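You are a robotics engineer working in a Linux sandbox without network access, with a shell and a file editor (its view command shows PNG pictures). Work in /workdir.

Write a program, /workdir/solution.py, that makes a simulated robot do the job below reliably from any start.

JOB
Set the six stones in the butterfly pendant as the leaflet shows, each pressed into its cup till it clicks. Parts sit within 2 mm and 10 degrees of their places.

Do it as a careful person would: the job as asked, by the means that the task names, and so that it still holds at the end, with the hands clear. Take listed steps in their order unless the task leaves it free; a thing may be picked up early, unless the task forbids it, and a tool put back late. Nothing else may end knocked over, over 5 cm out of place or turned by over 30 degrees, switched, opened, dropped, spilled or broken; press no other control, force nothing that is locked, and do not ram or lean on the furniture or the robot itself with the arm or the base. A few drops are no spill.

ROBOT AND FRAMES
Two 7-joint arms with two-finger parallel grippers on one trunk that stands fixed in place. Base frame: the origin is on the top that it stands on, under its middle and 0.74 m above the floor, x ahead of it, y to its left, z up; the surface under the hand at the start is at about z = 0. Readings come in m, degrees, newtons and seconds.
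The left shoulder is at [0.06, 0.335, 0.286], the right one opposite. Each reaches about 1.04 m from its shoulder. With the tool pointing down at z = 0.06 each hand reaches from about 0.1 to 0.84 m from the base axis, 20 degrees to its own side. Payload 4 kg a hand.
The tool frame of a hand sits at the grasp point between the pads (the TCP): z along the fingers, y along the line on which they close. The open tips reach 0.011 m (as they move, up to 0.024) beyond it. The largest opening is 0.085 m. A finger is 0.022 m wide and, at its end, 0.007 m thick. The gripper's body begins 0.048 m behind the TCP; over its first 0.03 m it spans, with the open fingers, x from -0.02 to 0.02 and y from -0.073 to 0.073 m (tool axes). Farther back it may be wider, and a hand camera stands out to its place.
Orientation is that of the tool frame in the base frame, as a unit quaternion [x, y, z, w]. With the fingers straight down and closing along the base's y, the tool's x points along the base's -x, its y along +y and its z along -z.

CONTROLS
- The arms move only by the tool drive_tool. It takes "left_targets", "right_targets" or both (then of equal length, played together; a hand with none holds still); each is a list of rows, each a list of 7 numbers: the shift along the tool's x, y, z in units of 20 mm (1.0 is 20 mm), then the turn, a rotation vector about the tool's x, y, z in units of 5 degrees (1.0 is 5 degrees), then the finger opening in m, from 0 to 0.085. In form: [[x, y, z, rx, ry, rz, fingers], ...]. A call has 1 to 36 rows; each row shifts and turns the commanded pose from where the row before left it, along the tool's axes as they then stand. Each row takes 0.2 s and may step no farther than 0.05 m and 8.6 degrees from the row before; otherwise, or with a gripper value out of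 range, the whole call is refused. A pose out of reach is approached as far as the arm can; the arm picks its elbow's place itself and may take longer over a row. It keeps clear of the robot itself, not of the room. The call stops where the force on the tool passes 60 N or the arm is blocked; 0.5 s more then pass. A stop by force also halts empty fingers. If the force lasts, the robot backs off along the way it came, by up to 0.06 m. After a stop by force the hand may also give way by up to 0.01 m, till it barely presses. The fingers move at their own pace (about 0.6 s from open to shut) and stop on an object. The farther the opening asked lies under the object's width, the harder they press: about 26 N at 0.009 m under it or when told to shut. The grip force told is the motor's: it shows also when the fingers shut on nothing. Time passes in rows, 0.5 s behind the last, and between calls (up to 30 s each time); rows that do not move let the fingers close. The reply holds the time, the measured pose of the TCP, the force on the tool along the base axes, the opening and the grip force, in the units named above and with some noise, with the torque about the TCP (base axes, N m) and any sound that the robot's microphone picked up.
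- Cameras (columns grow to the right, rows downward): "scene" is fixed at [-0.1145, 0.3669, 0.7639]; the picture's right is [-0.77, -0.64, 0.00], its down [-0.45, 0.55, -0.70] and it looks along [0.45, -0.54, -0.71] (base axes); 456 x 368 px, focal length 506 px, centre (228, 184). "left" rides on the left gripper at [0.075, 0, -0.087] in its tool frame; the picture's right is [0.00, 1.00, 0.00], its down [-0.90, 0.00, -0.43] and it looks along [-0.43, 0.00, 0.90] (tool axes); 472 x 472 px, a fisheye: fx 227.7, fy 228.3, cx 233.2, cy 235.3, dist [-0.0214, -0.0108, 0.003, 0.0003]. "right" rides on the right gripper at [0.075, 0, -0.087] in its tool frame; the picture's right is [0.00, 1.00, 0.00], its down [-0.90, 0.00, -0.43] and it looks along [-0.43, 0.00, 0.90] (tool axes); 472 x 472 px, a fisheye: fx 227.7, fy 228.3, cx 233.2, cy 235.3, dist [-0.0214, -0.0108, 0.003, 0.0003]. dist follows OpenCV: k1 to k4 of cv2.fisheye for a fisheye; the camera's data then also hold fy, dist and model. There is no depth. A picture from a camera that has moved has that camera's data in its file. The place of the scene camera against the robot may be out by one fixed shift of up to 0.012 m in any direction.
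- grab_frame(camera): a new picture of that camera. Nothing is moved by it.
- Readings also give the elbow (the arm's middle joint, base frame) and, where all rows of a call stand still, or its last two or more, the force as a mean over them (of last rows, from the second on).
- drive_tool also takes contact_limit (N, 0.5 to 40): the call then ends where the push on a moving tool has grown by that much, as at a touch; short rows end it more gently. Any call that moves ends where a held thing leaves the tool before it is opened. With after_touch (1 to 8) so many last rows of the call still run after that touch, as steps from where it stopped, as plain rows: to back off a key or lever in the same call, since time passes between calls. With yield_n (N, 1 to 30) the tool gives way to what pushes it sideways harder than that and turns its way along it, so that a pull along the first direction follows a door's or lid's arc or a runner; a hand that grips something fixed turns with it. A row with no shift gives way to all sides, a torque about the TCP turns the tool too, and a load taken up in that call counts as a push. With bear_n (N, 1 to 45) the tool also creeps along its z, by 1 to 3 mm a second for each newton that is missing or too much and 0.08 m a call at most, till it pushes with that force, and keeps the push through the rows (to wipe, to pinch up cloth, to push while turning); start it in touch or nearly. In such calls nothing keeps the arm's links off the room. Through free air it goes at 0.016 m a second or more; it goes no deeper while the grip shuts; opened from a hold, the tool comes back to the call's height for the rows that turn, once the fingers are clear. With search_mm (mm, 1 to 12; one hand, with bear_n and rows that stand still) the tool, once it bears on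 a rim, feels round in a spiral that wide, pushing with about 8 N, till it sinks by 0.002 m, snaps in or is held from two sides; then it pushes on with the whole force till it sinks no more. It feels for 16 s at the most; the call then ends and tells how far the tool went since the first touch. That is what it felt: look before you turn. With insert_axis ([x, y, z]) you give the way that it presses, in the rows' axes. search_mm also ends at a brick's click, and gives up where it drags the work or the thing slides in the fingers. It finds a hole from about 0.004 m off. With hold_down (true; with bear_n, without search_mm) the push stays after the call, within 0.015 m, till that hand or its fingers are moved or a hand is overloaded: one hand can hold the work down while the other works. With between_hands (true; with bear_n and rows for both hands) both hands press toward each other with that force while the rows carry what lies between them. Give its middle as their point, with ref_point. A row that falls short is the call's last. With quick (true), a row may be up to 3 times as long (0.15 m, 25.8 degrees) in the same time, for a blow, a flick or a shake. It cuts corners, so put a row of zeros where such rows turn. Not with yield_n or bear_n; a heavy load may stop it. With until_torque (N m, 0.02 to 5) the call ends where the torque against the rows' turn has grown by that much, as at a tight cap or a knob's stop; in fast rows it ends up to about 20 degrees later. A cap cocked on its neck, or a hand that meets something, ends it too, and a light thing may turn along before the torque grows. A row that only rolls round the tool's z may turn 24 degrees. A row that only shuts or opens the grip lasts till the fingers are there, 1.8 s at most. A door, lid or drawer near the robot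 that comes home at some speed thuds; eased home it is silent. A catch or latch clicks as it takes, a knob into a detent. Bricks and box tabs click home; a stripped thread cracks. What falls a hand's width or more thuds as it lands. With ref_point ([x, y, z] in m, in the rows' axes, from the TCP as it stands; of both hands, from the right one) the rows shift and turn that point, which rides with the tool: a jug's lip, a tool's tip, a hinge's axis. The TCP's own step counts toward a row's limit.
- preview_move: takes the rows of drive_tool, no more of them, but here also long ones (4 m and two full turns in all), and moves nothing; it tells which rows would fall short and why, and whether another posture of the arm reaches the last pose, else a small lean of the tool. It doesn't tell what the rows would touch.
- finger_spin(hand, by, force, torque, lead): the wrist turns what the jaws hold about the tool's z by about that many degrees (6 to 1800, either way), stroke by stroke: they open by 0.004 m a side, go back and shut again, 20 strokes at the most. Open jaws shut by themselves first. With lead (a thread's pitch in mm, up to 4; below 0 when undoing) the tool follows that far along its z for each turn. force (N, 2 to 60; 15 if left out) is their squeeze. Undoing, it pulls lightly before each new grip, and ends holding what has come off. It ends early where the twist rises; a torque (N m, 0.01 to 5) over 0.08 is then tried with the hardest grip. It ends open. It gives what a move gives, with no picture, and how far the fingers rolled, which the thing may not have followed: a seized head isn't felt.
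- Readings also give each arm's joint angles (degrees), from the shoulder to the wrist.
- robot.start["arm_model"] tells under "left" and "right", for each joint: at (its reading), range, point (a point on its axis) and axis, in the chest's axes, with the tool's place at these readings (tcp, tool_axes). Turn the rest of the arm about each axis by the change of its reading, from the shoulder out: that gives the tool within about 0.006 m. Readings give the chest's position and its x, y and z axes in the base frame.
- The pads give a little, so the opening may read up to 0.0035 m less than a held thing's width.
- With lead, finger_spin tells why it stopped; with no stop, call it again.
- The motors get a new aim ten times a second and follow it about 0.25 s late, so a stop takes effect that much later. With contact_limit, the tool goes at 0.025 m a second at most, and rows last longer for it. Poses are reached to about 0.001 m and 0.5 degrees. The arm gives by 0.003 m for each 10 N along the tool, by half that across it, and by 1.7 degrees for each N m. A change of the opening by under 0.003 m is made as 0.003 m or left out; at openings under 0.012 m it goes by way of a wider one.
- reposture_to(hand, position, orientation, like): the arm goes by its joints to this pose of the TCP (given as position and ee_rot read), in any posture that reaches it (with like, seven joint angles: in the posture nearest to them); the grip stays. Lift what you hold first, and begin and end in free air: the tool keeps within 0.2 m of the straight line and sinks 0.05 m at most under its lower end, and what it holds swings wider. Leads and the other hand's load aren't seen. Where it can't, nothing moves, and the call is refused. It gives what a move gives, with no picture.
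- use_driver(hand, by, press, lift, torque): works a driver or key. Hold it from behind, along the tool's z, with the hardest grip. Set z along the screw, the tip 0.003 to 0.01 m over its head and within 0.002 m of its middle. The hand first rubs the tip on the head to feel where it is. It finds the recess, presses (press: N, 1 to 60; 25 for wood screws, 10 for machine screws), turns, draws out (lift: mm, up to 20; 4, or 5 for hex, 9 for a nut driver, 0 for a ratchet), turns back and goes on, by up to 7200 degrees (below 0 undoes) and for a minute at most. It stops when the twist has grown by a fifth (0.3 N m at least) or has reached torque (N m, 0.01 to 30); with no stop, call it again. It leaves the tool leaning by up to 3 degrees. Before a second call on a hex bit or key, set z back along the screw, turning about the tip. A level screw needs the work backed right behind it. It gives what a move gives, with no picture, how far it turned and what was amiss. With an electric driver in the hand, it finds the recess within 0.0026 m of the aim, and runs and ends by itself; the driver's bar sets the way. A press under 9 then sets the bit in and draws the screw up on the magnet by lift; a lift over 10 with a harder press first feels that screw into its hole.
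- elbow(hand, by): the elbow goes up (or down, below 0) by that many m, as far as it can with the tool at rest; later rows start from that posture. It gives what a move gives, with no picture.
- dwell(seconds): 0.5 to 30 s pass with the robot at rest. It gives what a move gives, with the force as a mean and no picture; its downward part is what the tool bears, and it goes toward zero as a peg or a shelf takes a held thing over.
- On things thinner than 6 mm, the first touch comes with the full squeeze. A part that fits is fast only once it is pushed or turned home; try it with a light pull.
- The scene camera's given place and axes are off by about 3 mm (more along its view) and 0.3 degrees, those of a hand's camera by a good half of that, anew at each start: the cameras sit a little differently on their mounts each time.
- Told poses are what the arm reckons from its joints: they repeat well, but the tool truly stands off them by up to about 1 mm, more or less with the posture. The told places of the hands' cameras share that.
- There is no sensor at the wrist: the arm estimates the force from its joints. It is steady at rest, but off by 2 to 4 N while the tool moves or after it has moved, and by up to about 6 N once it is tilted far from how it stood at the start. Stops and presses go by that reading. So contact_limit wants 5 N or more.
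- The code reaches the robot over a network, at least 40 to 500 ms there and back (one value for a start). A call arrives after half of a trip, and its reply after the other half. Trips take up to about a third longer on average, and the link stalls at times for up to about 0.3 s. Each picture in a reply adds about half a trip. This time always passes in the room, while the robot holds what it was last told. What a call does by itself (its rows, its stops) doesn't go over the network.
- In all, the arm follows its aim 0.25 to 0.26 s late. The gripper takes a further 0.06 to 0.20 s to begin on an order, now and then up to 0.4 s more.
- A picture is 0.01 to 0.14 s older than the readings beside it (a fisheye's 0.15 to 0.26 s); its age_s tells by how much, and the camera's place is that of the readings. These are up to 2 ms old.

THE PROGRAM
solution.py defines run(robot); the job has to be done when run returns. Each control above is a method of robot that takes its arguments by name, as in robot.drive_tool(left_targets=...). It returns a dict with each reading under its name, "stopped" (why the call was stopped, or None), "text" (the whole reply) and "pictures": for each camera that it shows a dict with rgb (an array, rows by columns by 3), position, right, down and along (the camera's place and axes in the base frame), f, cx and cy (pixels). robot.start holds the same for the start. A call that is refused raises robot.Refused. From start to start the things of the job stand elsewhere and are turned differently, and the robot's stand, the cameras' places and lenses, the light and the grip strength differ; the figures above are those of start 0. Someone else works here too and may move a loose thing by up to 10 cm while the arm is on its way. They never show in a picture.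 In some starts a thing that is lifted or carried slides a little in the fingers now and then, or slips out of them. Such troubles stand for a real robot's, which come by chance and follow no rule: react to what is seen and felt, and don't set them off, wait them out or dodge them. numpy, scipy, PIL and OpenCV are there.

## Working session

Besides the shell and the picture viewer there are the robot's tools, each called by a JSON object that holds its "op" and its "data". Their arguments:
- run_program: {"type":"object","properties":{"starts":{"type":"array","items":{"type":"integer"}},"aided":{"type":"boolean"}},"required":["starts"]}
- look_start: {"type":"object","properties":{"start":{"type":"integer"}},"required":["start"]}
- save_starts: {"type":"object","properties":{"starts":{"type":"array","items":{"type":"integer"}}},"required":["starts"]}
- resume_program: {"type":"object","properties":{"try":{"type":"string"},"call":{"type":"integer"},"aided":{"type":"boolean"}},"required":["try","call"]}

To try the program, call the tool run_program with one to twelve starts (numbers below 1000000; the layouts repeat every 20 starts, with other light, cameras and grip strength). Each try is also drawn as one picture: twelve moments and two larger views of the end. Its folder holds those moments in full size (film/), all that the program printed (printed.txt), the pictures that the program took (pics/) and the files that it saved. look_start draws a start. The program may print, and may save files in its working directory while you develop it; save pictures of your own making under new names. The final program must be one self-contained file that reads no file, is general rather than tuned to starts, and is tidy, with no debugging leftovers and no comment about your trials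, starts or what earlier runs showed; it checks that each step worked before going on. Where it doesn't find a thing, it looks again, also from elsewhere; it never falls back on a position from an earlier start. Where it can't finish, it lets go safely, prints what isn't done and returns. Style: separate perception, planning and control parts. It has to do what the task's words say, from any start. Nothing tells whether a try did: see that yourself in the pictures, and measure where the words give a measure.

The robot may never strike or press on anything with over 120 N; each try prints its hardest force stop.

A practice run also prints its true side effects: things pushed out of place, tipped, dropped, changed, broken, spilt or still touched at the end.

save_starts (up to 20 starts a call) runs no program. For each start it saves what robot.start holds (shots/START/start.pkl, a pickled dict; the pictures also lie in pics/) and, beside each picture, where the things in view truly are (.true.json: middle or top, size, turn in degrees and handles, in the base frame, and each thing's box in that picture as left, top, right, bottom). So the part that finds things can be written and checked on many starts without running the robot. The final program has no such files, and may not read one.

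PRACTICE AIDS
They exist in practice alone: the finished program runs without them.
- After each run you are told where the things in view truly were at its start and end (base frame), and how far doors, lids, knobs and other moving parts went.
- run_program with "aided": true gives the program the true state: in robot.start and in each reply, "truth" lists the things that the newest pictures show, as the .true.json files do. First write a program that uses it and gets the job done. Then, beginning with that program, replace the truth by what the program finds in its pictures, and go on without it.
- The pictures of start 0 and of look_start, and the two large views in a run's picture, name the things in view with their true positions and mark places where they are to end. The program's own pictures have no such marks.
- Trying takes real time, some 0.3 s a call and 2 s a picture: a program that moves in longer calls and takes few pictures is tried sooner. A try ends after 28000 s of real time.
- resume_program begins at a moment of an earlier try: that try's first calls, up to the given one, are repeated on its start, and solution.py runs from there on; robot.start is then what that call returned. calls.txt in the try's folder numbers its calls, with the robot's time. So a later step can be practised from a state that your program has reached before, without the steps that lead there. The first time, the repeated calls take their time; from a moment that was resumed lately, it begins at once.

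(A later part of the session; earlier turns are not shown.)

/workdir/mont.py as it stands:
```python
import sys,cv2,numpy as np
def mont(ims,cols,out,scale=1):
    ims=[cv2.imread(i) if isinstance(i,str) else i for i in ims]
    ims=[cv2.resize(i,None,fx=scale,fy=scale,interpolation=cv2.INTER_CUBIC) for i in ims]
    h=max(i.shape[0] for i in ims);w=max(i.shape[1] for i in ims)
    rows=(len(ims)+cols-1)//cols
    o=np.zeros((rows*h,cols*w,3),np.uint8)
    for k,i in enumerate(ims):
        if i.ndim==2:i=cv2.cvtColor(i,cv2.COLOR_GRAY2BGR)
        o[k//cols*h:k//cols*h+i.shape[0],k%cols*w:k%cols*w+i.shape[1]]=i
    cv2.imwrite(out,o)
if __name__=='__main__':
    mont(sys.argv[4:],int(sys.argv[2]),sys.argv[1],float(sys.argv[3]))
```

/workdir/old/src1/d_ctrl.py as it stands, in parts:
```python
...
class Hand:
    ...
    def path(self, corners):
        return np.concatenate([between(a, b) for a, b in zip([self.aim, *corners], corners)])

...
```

{"op": "run_program", "data": {"starts": [7001,7002,7004,7005,7007,7008,7009,7010,7011,7012]}}

```text
start 7001: the program ran to its end; ended at 1013 s after 610 calls; force stops 0; side effects: none; picture: runs/033_start7001/film.png
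truly, at the start (base frame, m): purple oval stone middle [0.303, -0.072, 0.017], turned -10.0 degrees; cream pearl stone middle [0.147, 0.066, 0.017], turned 3.0 degrees; teal wing stone middle [0.245, -0.037, 0.017], turned -144.0 degrees; teal wing stone middle [0.315, 0.038, 0.017], turned 91.0 degrees; pink wing stone middle [0.197, 0.253, 0.017], turned 111.0 degrees; pink wing stone middle [0.232, -0.247, 0.006], turned -127.0 degrees; pendant leaflet middle [0.473, -0.016, 0.133], turned -81.0 degrees; butterfly pendant middle [0.236, 0.035, 0.03], turned -90.0 degrees; blue project board middle [0.23, 0.035, 0.016], turned -90.0 degrees; blue thread cone middle [0.607, 0.355, 0.038], turned 90.0 degrees; orange thread cone middle [0.59, 0.413, 0.038], turned 90.0 degrees; brass wire reel middle [0.595, -0.345, 0.015], turned 90.0 degrees
truly, at the end (base frame, m): purple oval stone middle [0.226, 0.035, 0.036], turned -90.0 degrees; cream pearl stone middle [0.251, 0.036, 0.036], turned 8.0 degrees; teal wing stone middle [0.244, 0.063, 0.036], turned 1.0 degrees; teal wing stone middle [0.245, 0.009, 0.036], turned -174.0 degrees; pink wing stone middle [0.213, 0.057, 0.036], turned 112.0 degrees; pink wing stone middle [0.214, 0.014, 0.036], turned -48.0 degrees; steel bench block middle [0.48, -0.51, 0.01], turned 98.0 degrees; silver wire reel middle [0.58, -0.43, 0.015], turned 90.0 degrees; orange thread cone middle [0.59, 0.413, 0.038], turned 90.0 degrees; green thread cone middle [0.605, 0.47, 0.038], turned 90.0 degrees; brass wire reel middle [0.595, -0.345, 0.015], turned 90.0 degrees; copper wire reel middle [0.59, -0.515, 0.015], turned 90.0 degrees; blue thread cone middle [0.607, 0.355, 0.038], turned 90.0 degrees
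Looking again: the pink stone has slid in the fingers or stands on its cup's rim.
All six stones are set.

start 7002: the program ran to its end; ended at 959 s after 522 calls; force stops 0; side effects: none; picture: runs/033_start7002/film.png
truly, at the start (base frame, m): purple oval stone middle [0.406, 0.185, 0.017], turned 88.0 degrees; cream pearl stone middle [0.243, -0.006, 0.017], turned -177.0 degrees; teal wing stone middle [0.398, -0.133, 0.017], turned -158.0 degrees; teal wing stone middle [0.382, -0.068, 0.017], turned 33.0 degrees; pink wing stone middle [0.253, 0.059, 0.017], turned -98.0 degrees; pink wing stone middle [0.177, -0.165, 0.006], turned 7.0 degrees; pendant leaflet middle [0.566, 0.027, 0.133], turned -88.0 degrees; blue thread cone middle [0.707, 0.355, 0.038], turned 90.0 degrees; orange thread cone middle [0.69, 0.413, 0.038], turned 90.0 degrees; butterfly pendant middle [0.336, 0.035, 0.03], turned -90.0 degrees; blue project board middle [0.33, 0.035, 0.016], turned -90.0 degrees; green thread cone middle [0.705, 0.47, 0.038], turned 90.0 degrees; beeswax cake middle [0.585, 0.56, 0.007], turned 90.0 degrees; ribbon reel middle [0.68, 0.555, 0.011], turned 90.0 degrees
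truly, at the end (base frame, m): purple oval stone middle [0.326, 0.035, 0.036], turned 91.0 degrees; cream pearl stone middle [0.351, 0.035, 0.036], turned -161.0 degrees; teal wing stone middle [0.345, 0.008, 0.036], turned 107.0 degrees; teal wing stone middle [0.345, 0.062, 0.036], turned -2.0 degrees; pink wing stone middle [0.314, 0.056, 0.036], turned -97.0 degrees; pink wing stone middle [0.314, 0.013, 0.036], turned -33.0 degrees; steel bench block middle [0.58, -0.51, 0.01], turned 98.0 degrees; silver wire reel middle [0.68, -0.43, 0.015], turned 90.0 degrees; orange thread cone middle [0.69, 0.413, 0.038], turned 90.0 degrees; green thread cone middle [0.705, 0.47, 0.038], turned 90.0 degrees; brass wire reel middle [0.695, -0.345, 0.015], turned 90.0 degrees; copper wire reel middle [0.69, -0.515, 0.015], turned 90.0 degrees; blue thread cone middle [0.707, 0.355, 0.038], turned 90.0 degrees
All six stones are set.

start 7004: the program ran to its end; ended at 1396 s after 815 calls; force stops 0; side effects: none; picture: runs/033_start7004/film.png
truly, at the start (base frame, m): purple oval stone middle [0.325, 0.209, 0.017], turned 21.0 degrees; cream pearl stone middle [0.264, 0.105, 0.017], turned -81.0 degrees; teal wing stone middle [0.438, 0.19, 0.012], turned 54.0 degrees; teal wing stone middle [0.44, 0.236, 0.011], turned 178.0 degrees; pink wing stone middle [0.305, 0.313, 0.01], turned 71.0 degrees; pink wing stone middle [0.195, -0.121, 0.006], turned -146.0 degrees; butterfly pendant middle [0.336, 0.085, 0.03], turned -90.0 degrees; blue project board middle [0.33, 0.085, 0.016], turned -90.0 degrees; pendant leaflet middle [0.597, 0.011, 0.133], turned -83.0 degrees; beeswax cake middle [0.585, 0.61, 0.007], turned 90.0 degrees
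truly, at the end (base frame, m): purple oval stone middle [0.326, 0.087, 0.036], turned 88.0 degrees; cream pearl stone middle [0.351, 0.086, 0.036], turned -67.0 degrees; teal wing stone middle [0.346, 0.114, 0.036], turned 67.0 degrees; teal wing stone middle [0.344, 0.06, 0.036], turned 121.0 degrees; pink wing stone middle [0.314, 0.109, 0.036], turned 79.0 degrees; pink wing stone middle [0.313, 0.066, 0.036], turned -102.0 degrees; steel bench block middle [0.58, -0.46, 0.01], turned 98.0 degrees; beeswax cake middle [0.585, 0.61, 0.007], turned 90.0 degrees; silver wire reel middle [0.68, -0.38, 0.015], turned 90.0 degrees; orange thread cone middle [0.69, 0.463, 0.038], turned 90.0 degrees; ribbon reel middle [0.68, 0.605, 0.011], turned 90.0 degrees; green thread cone middle [0.705, 0.52, 0.038], turned 90.0 degrees; brass wire reel middle [0.695, -0.295, 0.015], turned 90.0 degrees; copper wire reel middle [0.69, -0.465, 0.015], turned 90.0 degrees; blue thread cone middle [0.707, 0.405, 0.038], turned 90.0 degrees; pendant leaflet middle [0.597, 0.011, 0.133], turned -83.0 degrees
Looking again: the pink stone is no longer in the fingers.
Looking again: something is in the way on the felt.
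Looking again: the teal stone has slid in the fingers or stands on its cup's rim.
All six stones are set.

start 7005: the program ran to its end; ended at 1342 s after 747 calls; force stops 0; side effects: none; picture: runs/033_start7005/film.png
truly, at the start (base frame, m): purple oval stone middle [0.349, 0.008, 0.017], turned 2.0 degrees; cream pearl stone middle [0.347, -0.287, 0.006], turned 75.0 degrees; teal wing stone middle [0.386, 0.109, 0.013], turned 115.0 degrees; teal wing stone middle [0.354, 0.192, 0.017], turned -80.0 degrees; pink wing stone middle [0.235, 0.06, 0.017], turned -117.0 degrees; pink wing stone middle [0.246, -0.26, 0.006], turned 76.0 degrees; pendant leaflet middle [0.537, -0.094, 0.133], turned -97.0 degrees; butterfly pendant middle [0.286, -0.015, 0.03], turned -90.0 degrees; blue thread cone middle [0.657, 0.305, 0.038], turned 90.0 degrees; orange thread cone middle [0.64, 0.363, 0.038], turned 90.0 degrees; blue project board middle [0.28, -0.015, 0.016], turned -90.0 degrees; green thread cone middle [0.655, 0.42, 0.038], turned 90.0 degrees; beeswax cake middle [0.535, 0.51, 0.007], turned 90.0 degrees; ribbon reel middle [0.63, 0.505, 0.011], turned 90.0 degrees
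truly, at the end (base frame, m): purple oval stone middle [0.275, -0.014, 0.036], turned 90.0 degrees; cream pearl stone middle [0.3, -0.014, 0.036], turned 150.0 degrees; teal wing stone middle [0.294, 0.013, 0.036], turned 119.0 degrees; teal wing stone middle [0.294, -0.041, 0.036], turned -25.0 degrees; pink wing stone middle [0.263, 0.007, 0.036], turned -126.0 degrees; pink wing stone middle [0.263, -0.036, 0.036], turned 76.0 degrees; beeswax cake middle [0.535, 0.51, 0.007], turned 90.0 degrees; steel bench block middle [0.53, -0.56, 0.01], turned 98.0 degrees; silver wire reel middle [0.63, -0.48, 0.015], turned 90.0 degrees; orange thread cone middle [0.64, 0.363, 0.038], turned 90.0 degrees; ribbon reel middle [0.63, 0.505, 0.011], turned 90.0 degrees; green thread cone middle [0.655, 0.42, 0.038], turned 90.0 degrees; brass wire reel middle [0.645, -0.395, 0.015], turned 90.0 degrees; copper wire reel middle [0.64, -0.565, 0.015], turned 90.0 degrees; blue thread cone middle [0.657, 0.305, 0.038], turned 90.0 degrees; pendant leaflet middle [0.537, -0.094, 0.133], turned -97.0 degrees
Looking again: the teal stone is no longer in the fingers.
All six stones are set.

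start 7007: the program ran to its end; ended at 1362 s after 677 calls; force stops 0; side effects: none; picture: runs/033_start7007/film.png
truly, at the start (base frame, m): purple oval stone middle [0.357, -0.029, 0.017], turned -53.0 degrees; cream pearl stone middle [0.171, -0.112, 0.006], turned -145.0 degrees; teal wing stone middle [0.363, -0.152, 0.017], turned -156.0 degrees; teal wing stone middle [0.368, 0.045, 0.017], turned 10.0 degrees; pink wing stone middle [0.192, 0.117, 0.006], turned 176.0 degrees; pink wing stone middle [0.229, -0.328, 0.017], turned -86.0 degrees; pendant leaflet middle [0.548, -0.112, 0.133], turned -86.0 degrees; blue thread cone middle [0.657, 0.205, 0.038], turned 90.0 degrees; orange thread cone middle [0.64, 0.263, 0.038], turned 90.0 degrees; green thread cone middle [0.655, 0.32, 0.038], turned 90.0 degrees; butterfly pendant middle [0.286, -0.115, 0.03], turned -90.0 degrees; blue project board middle [0.28, -0.115, 0.016], turned -90.0 degrees; brass wire reel middle [0.645, -0.495, 0.015], turned 90.0 degrees; beeswax cake middle [0.535, 0.41, 0.007], turned 90.0 degrees; ribbon reel middle [0.63, 0.405, 0.011], turned 90.0 degrees; silver wire reel middle [0.63, -0.58, 0.015], turned 90.0 degrees
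truly, at the end (base frame, m): purple oval stone middle [0.277, -0.113, 0.036], turned -91.0 degrees; cream pearl stone middle [0.302, -0.114, 0.036], turned -82.0 degrees; teal wing stone middle [0.295, -0.141, 0.036], turned -176.0 degrees; teal wing stone middle [0.296, -0.087, 0.036], turned 55.0 degrees; pink wing stone middle [0.265, -0.092, 0.036], turned 176.0 degrees; pink wing stone middle [0.265, -0.135, 0.036], turned -44.0 degrees; beeswax cake middle [0.535, 0.41, 0.007], turned 90.0 degrees; steel bench block middle [0.53, -0.66, 0.01], turned 98.0 degrees; silver wire reel middle [0.63, -0.58, 0.015], turned 90.0 degrees; orange thread cone middle [0.64, 0.263, 0.038], turned 90.0 degrees; green thread cone middle [0.655, 0.32, 0.038], turned 90.0 degrees; brass wire reel middle [0.645, -0.495, 0.015], turned 90.0 degrees; copper wire reel middle [0.64, -0.665, 0.015], turned 90.0 degrees
All six stones are set.

start 7008: the program ran to its end; ended at 731 s after 464 calls; force stops 0; side effects: none; picture: runs/033_start7008/film.png
truly, at the start (base frame, m): purple oval stone middle [0.402, -0.034, 0.017], turned 120.0 degrees; cream pearl stone middle [0.263, 0.063, 0.017], turned -84.0 degrees; teal wing stone middle [0.323, 0.185, 0.017], turned -59.0 degrees; teal wing stone middle [0.406, 0.115, 0.017], turned -61.0 degrees; pink wing stone middle [0.233, 0.098, 0.017], turned 115.0 degrees; pink wing stone middle [0.31, -0.148, 0.006], turned -71.0 degrees; butterfly pendant middle [0.336, 0.085, 0.03], turned -90.0 degrees; blue project board middle [0.33, 0.085, 0.016], turned -90.0 degrees; pendant leaflet middle [0.583, 0.106, 0.133], turned -84.0 degrees
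truly, at the end (base frame, m): purple oval stone middle [0.327, 0.088, 0.036], turned 90.0 degrees; cream pearl stone middle [0.352, 0.087, 0.036], turned -55.0 degrees; teal wing stone middle [0.346, 0.114, 0.036], turned 25.0 degrees; teal wing stone middle [0.346, 0.06, 0.036], turned -136.0 degrees; pink wing stone middle [0.315, 0.109, 0.036], turned 115.0 degrees; pink wing stone middle [0.315, 0.066, 0.036], turned -71.0 degrees; steel bench block middle [0.58, -0.46, 0.01], turned 98.0 degrees; beeswax cake middle [0.585, 0.61, 0.007], turned 90.0 degrees; silver wire reel middle [0.68, -0.38, 0.015], turned 90.0 degrees; orange thread cone middle [0.69, 0.463, 0.038], turned 90.0 degrees; ribbon reel middle [0.68, 0.605, 0.011], turned 90.0 degrees; green thread cone middle [0.705, 0.52, 0.038], turned 90.0 degrees; brass wire reel middle [0.695, -0.295, 0.015], turned 90.0 degrees; copper wire reel middle [0.69, -0.465, 0.015], turned 90.0 degrees; blue thread cone middle [0.707, 0.405, 0.038], turned 90.0 degrees
All six stones are set.

start 7009: the program ran to its end; ended at 994 s after 571 calls; force stops 0; side effects: none; picture: runs/033_start7009/film.png
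truly, at the start (base frame, m): purple oval stone middle [0.372, -0.157, 0.017], turned -139.0 degrees; cream pearl stone middle [0.302, -0.058, 0.017], turned -9.0 degrees; teal wing stone middle [0.409, -0.037, 0.017], turned 132.0 degrees; teal wing stone middle [0.395, 0.059, 0.017], turned -121.0 degrees; pink wing stone middle [0.234, 0.063, 0.017], turned 3.0 degrees; pink wing stone middle [0.156, -0.144, 0.006], turned -57.0 degrees; butterfly pendant middle [0.336, 0.035, 0.03], turned -90.0 degrees; blue project board middle [0.33, 0.035, 0.016], turned -90.0 degrees; pendant leaflet middle [0.595, 0.094, 0.133], turned -95.0 degrees
truly, at the end (base frame, m): purple oval stone middle [0.325, 0.035, 0.036], turned -90.0 degrees; cream pearl stone middle [0.351, 0.035, 0.036], turned 66.0 degrees; teal wing stone middle [0.344, 0.062, 0.036], turned -163.0 degrees; teal wing stone middle [0.345, 0.008, 0.036], turned -179.0 degrees; pink wing stone middle [0.314, 0.013, 0.036], turned 58.0 degrees; pink wing stone middle [0.313, 0.056, 0.036], turned -96.0 degrees; beeswax cake middle [0.585, 0.56, 0.007], turned 90.0 degrees; steel bench block middle [0.58, -0.51, 0.01], turned 98.0 degrees; silver wire reel middle [0.68, -0.43, 0.015], turned 90.0 degrees; orange thread cone middle [0.69, 0.413, 0.038], turned 90.0 degrees; ribbon reel middle [0.68, 0.555, 0.011], turned 90.0 degrees; green thread cone middle [0.705, 0.47, 0.038], turned 90.0 degrees; brass wire reel middle [0.695, -0.345, 0.015], turned 90.0 degrees
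Looking again: the teal stone has slid in the fingers or stands on its cup's rim.
All six stones are set.

start 7010: the program ran to its end; ended at 1276 s after 688 calls; force stops 0; side effects: none; picture: runs/033_start7010/film.png
truly, at the start (base frame, m): purple oval stone middle [0.272, 0.168, 0.017], turned -79.0 degrees; cream pearl stone middle [0.164, 0.108, 0.017], turned 62.0 degrees; teal wing stone middle [0.319, 0.098, 0.017], turned -67.0 degrees; teal wing stone middle [0.228, 0.215, 0.017], turned -177.0 degrees; pink wing stone middle [0.134, 0.214, 0.017], turned -109.0 degrees; pink wing stone middle [0.058, -0.143, 0.006], turned -166.0 degrees; pendant leaflet middle [0.476, 0.113, 0.133], turned -92.0 degrees; butterfly pendant middle [0.236, 0.085, 0.03], turned -90.0 degrees; blue project board middle [0.23, 0.085, 0.016], turned -90.0 degrees
truly, at the end (base frame, m): purple oval stone middle [0.225, 0.086, 0.036], turned -91.0 degrees; teal wing stone middle [0.244, 0.113, 0.036], turned -52.0 degrees; teal wing stone middle [0.243, 0.059, 0.036], turned -147.0 degrees; pink wing stone middle [0.213, 0.108, 0.036], turned -175.0 degrees; pink wing stone middle [0.212, 0.065, 0.036], turned -106.0 degrees; beeswax cake middle [0.485, 0.61, 0.007], turned 90.0 degrees; steel bench block middle [0.48, -0.46, 0.01], turned 98.0 degrees; silver wire reel middle [0.58, -0.38, 0.015], turned 90.0 degrees; orange thread cone middle [0.59, 0.463, 0.038], turned 90.0 degrees; ribbon reel middle [0.58, 0.605, 0.011], turned 90.0 degrees; green thread cone middle [0.605, 0.52, 0.038], turned 90.0 degrees; brass wire reel middle [0.595, -0.295, 0.015], turned 90.0 degrees
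All six stones are set.

start 7011: the program ran to its end; ended at 923 s after 546 calls; force stops 0; side effects: none; picture: runs/033_start7011/film.png
truly, at the start (base frame, m): purple oval stone middle [0.321, -0.105, 0.017], turned -54.0 degrees; cream pearl stone middle [0.187, 0.171, 0.006], turned -177.0 degrees; teal wing stone middle [0.336, 0.125, 0.017], turned -18.0 degrees; teal wing stone middle [0.402, -0.001, 0.017], turned 73.0 degrees; pink wing stone middle [0.255, 0.093, 0.017], turned -8.0 degrees; pink wing stone middle [0.192, -0.231, 0.006], turned -177.0 degrees; butterfly pendant middle [0.336, 0.035, 0.03], turned -90.0 degrees; blue project board middle [0.33, 0.035, 0.016], turned -90.0 degrees; pendant leaflet middle [0.593, 0.082, 0.133], turned -87.0 degrees
truly, at the end (base frame, m): purple oval stone middle [0.325, 0.035, 0.036], turned -90.0 degrees; cream pearl stone middle [0.351, 0.035, 0.036], turned -135.0 degrees; teal wing stone middle [0.344, 0.062, 0.036], turned -23.0 degrees; teal wing stone middle [0.344, 0.008, 0.036], turned 8.0 degrees; pink wing stone middle [0.313, 0.057, 0.036], turned -7.0 degrees; pink wing stone middle [0.313, 0.014, 0.036], turned -178.0 degrees; steel bench block middle [0.58, -0.51, 0.01], turned 98.0 degrees; silver wire reel middle [0.68, -0.43, 0.015], turned 90.0 degrees; orange thread cone middle [0.69, 0.413, 0.038], turned 90.0 degrees; green thread cone middle [0.705, 0.47, 0.038], turned 90.0 degrees; brass wire reel middle [0.695, -0.345, 0.015], turned 90.0 degrees; copper wire reel middle [0.69, -0.515, 0.015], turned 90.0 degrees; blue thread cone middle [0.707, 0.355, 0.038], turned 90.0 degrees
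All six stones are set.

start 7012: the program ran to its end; ended at 993 s after 606 calls; force stops 0; side effects: none; picture: runs/033_start7012/film.png
truly, at the start (base frame, m): purple oval stone middle [0.284, -0.169, 0.017], turned -170.0 degrees; cream pearl stone middle [0.206, 0.012, 0.017], turned 120.0 degrees; teal wing stone middle [0.386, -0.064, 0.013], turned -103.0 degrees; teal wing stone middle [0.309, 0.01, 0.017], turned -60.0 degrees; pink wing stone middle [0.211, -0.063, 0.017], turned -32.0 degrees; pink wing stone middle [0.242, -0.253, 0.017], turned -43.0 degrees; pendant leaflet middle [0.535, -0.085, 0.133], turned -87.0 degrees; butterfly pendant middle [0.286, -0.065, 0.03], turned -90.0 degrees; blue project board middle [0.28, -0.065, 0.016], turned -90.0 degrees; brass wire reel middle [0.645, -0.445, 0.015], turned 90.0 degrees; orange thread cone middle [0.64, 0.313, 0.038], turned 90.0 degrees; silver wire reel middle [0.63, -0.53, 0.015], turned 90.0 degrees; steel bench block middle [0.53, -0.61, 0.01], turned 98.0 degrees; green thread cone middle [0.655, 0.37, 0.038], turned 90.0 degrees; copper wire reel middle [0.64, -0.615, 0.015], turned 90.0 degrees
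truly, at the end (base frame, m): purple oval stone middle [0.276, -0.065, 0.036], turned -91.0 degrees; cream pearl stone middle [0.301, -0.065, 0.036], turned 94.0 degrees; teal wing stone middle [0.295, -0.092, 0.036], turned -157.0 degrees; teal wing stone middle [0.295, -0.038, 0.036], turned -84.0 degrees; pink wing stone middle [0.264, -0.043, 0.036], turned -67.0 degrees; pink wing stone middle [0.264, -0.086, 0.036], turned -52.0 degrees; steel bench block middle [0.53, -0.61, 0.01], turned 98.0 degrees; silver wire reel middle [0.63, -0.53, 0.015], turned 90.0 degrees; brass wire reel middle [0.645, -0.445, 0.015], turned 90.0 degrees; copper wire reel middle [0.64, -0.615, 0.015], turned 90.0 degrees
Looking again: the teal stone is no longer in the fingers.
All six stones are set.
```

View /workdir/runs/033_start7010/film.png

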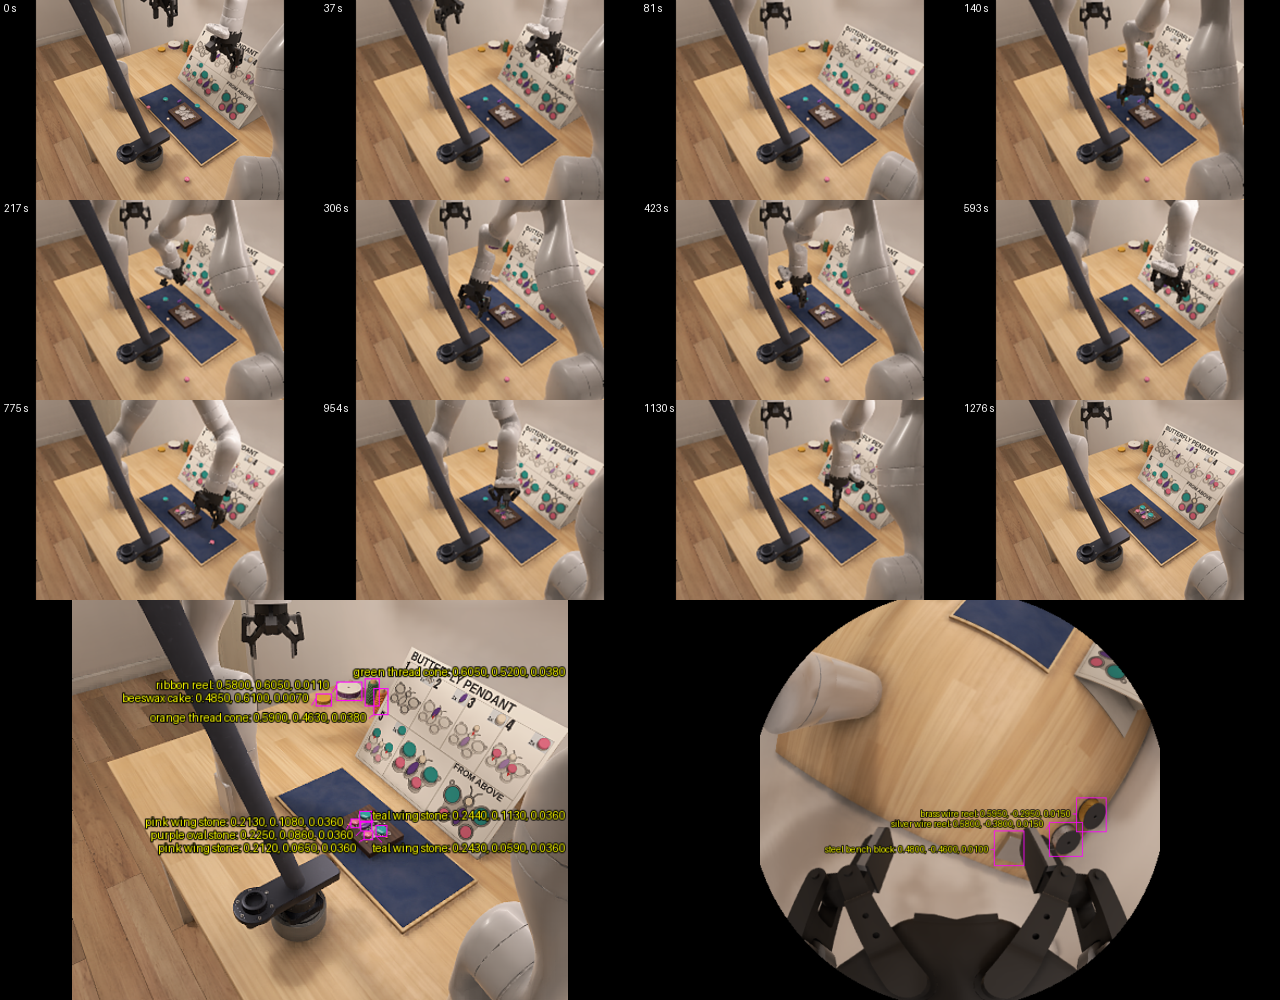

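```bash
cd /workdir; ls runs/033_start7010 runs/033_start7010/film; ls runs/033_start7010/pics | tail -8; cmp solution.py old/solution_clean_v8.py && echo same
```

```text
runs/033_start7010:
calls.txt
film
film.png
pics
printed.txt
solution.py

runs/033_start7010/film:
00_0s.png
01_37s.png
02_81s.png
03_140s.png
04_217s.png
05_306s.png
06_423s.png
07_593s.png
08_775s.png
09_954s.png
10_1130s.png
11_1276s.png
696_right.json
696_right.png
705_right.json
705_right.png
732_right.json
732_right.png
737_right.json
737_right.png
same
```

```bash
cd /workdir && cat > t43.py <<'EOF'
from lab import *
import json
ims=[]
for d in sorted(glob.glob(f'runs/{sys.argv[1]}_*')):
    f=sorted(glob.glob(d+'/pics/*.png'),key=lambda f:int(os.path.basename(f).split('_')[0]))[-1]
    im=cv2.imread(f);hsv=cv2.cvtColor(im,cv2.COLOR_BGR2HSV)
    m=(hsv[...,0]>70)&(hsv[...,0]<95)&(hsv[...,1]>110)&(hsv[...,2]>50);m[:110]=0;m[:,:130]=0;m[:,340:]=0
    r,c=np.argwhere(ndimage.binary_opening(m,iterations=4)).mean(0).astype(int)
    x=cv2.resize(im[r-85:r+85,c-85:c+85],(320,320),interpolation=cv2.INTER_CUBIC);cv2.putText(x,d.split('start')[1],(5,20),0,.7,(0,255,255),2);ims.append(x)
while len(ims)%4: ims.append(0*ims[0])
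cv2.imwrite('v.png',np.vstack([np.hstack(ims[i:i+4]) for i in range(0,len(ims),4)]))
EOF
python3 t43.py 033
```

```text
(no output)
```

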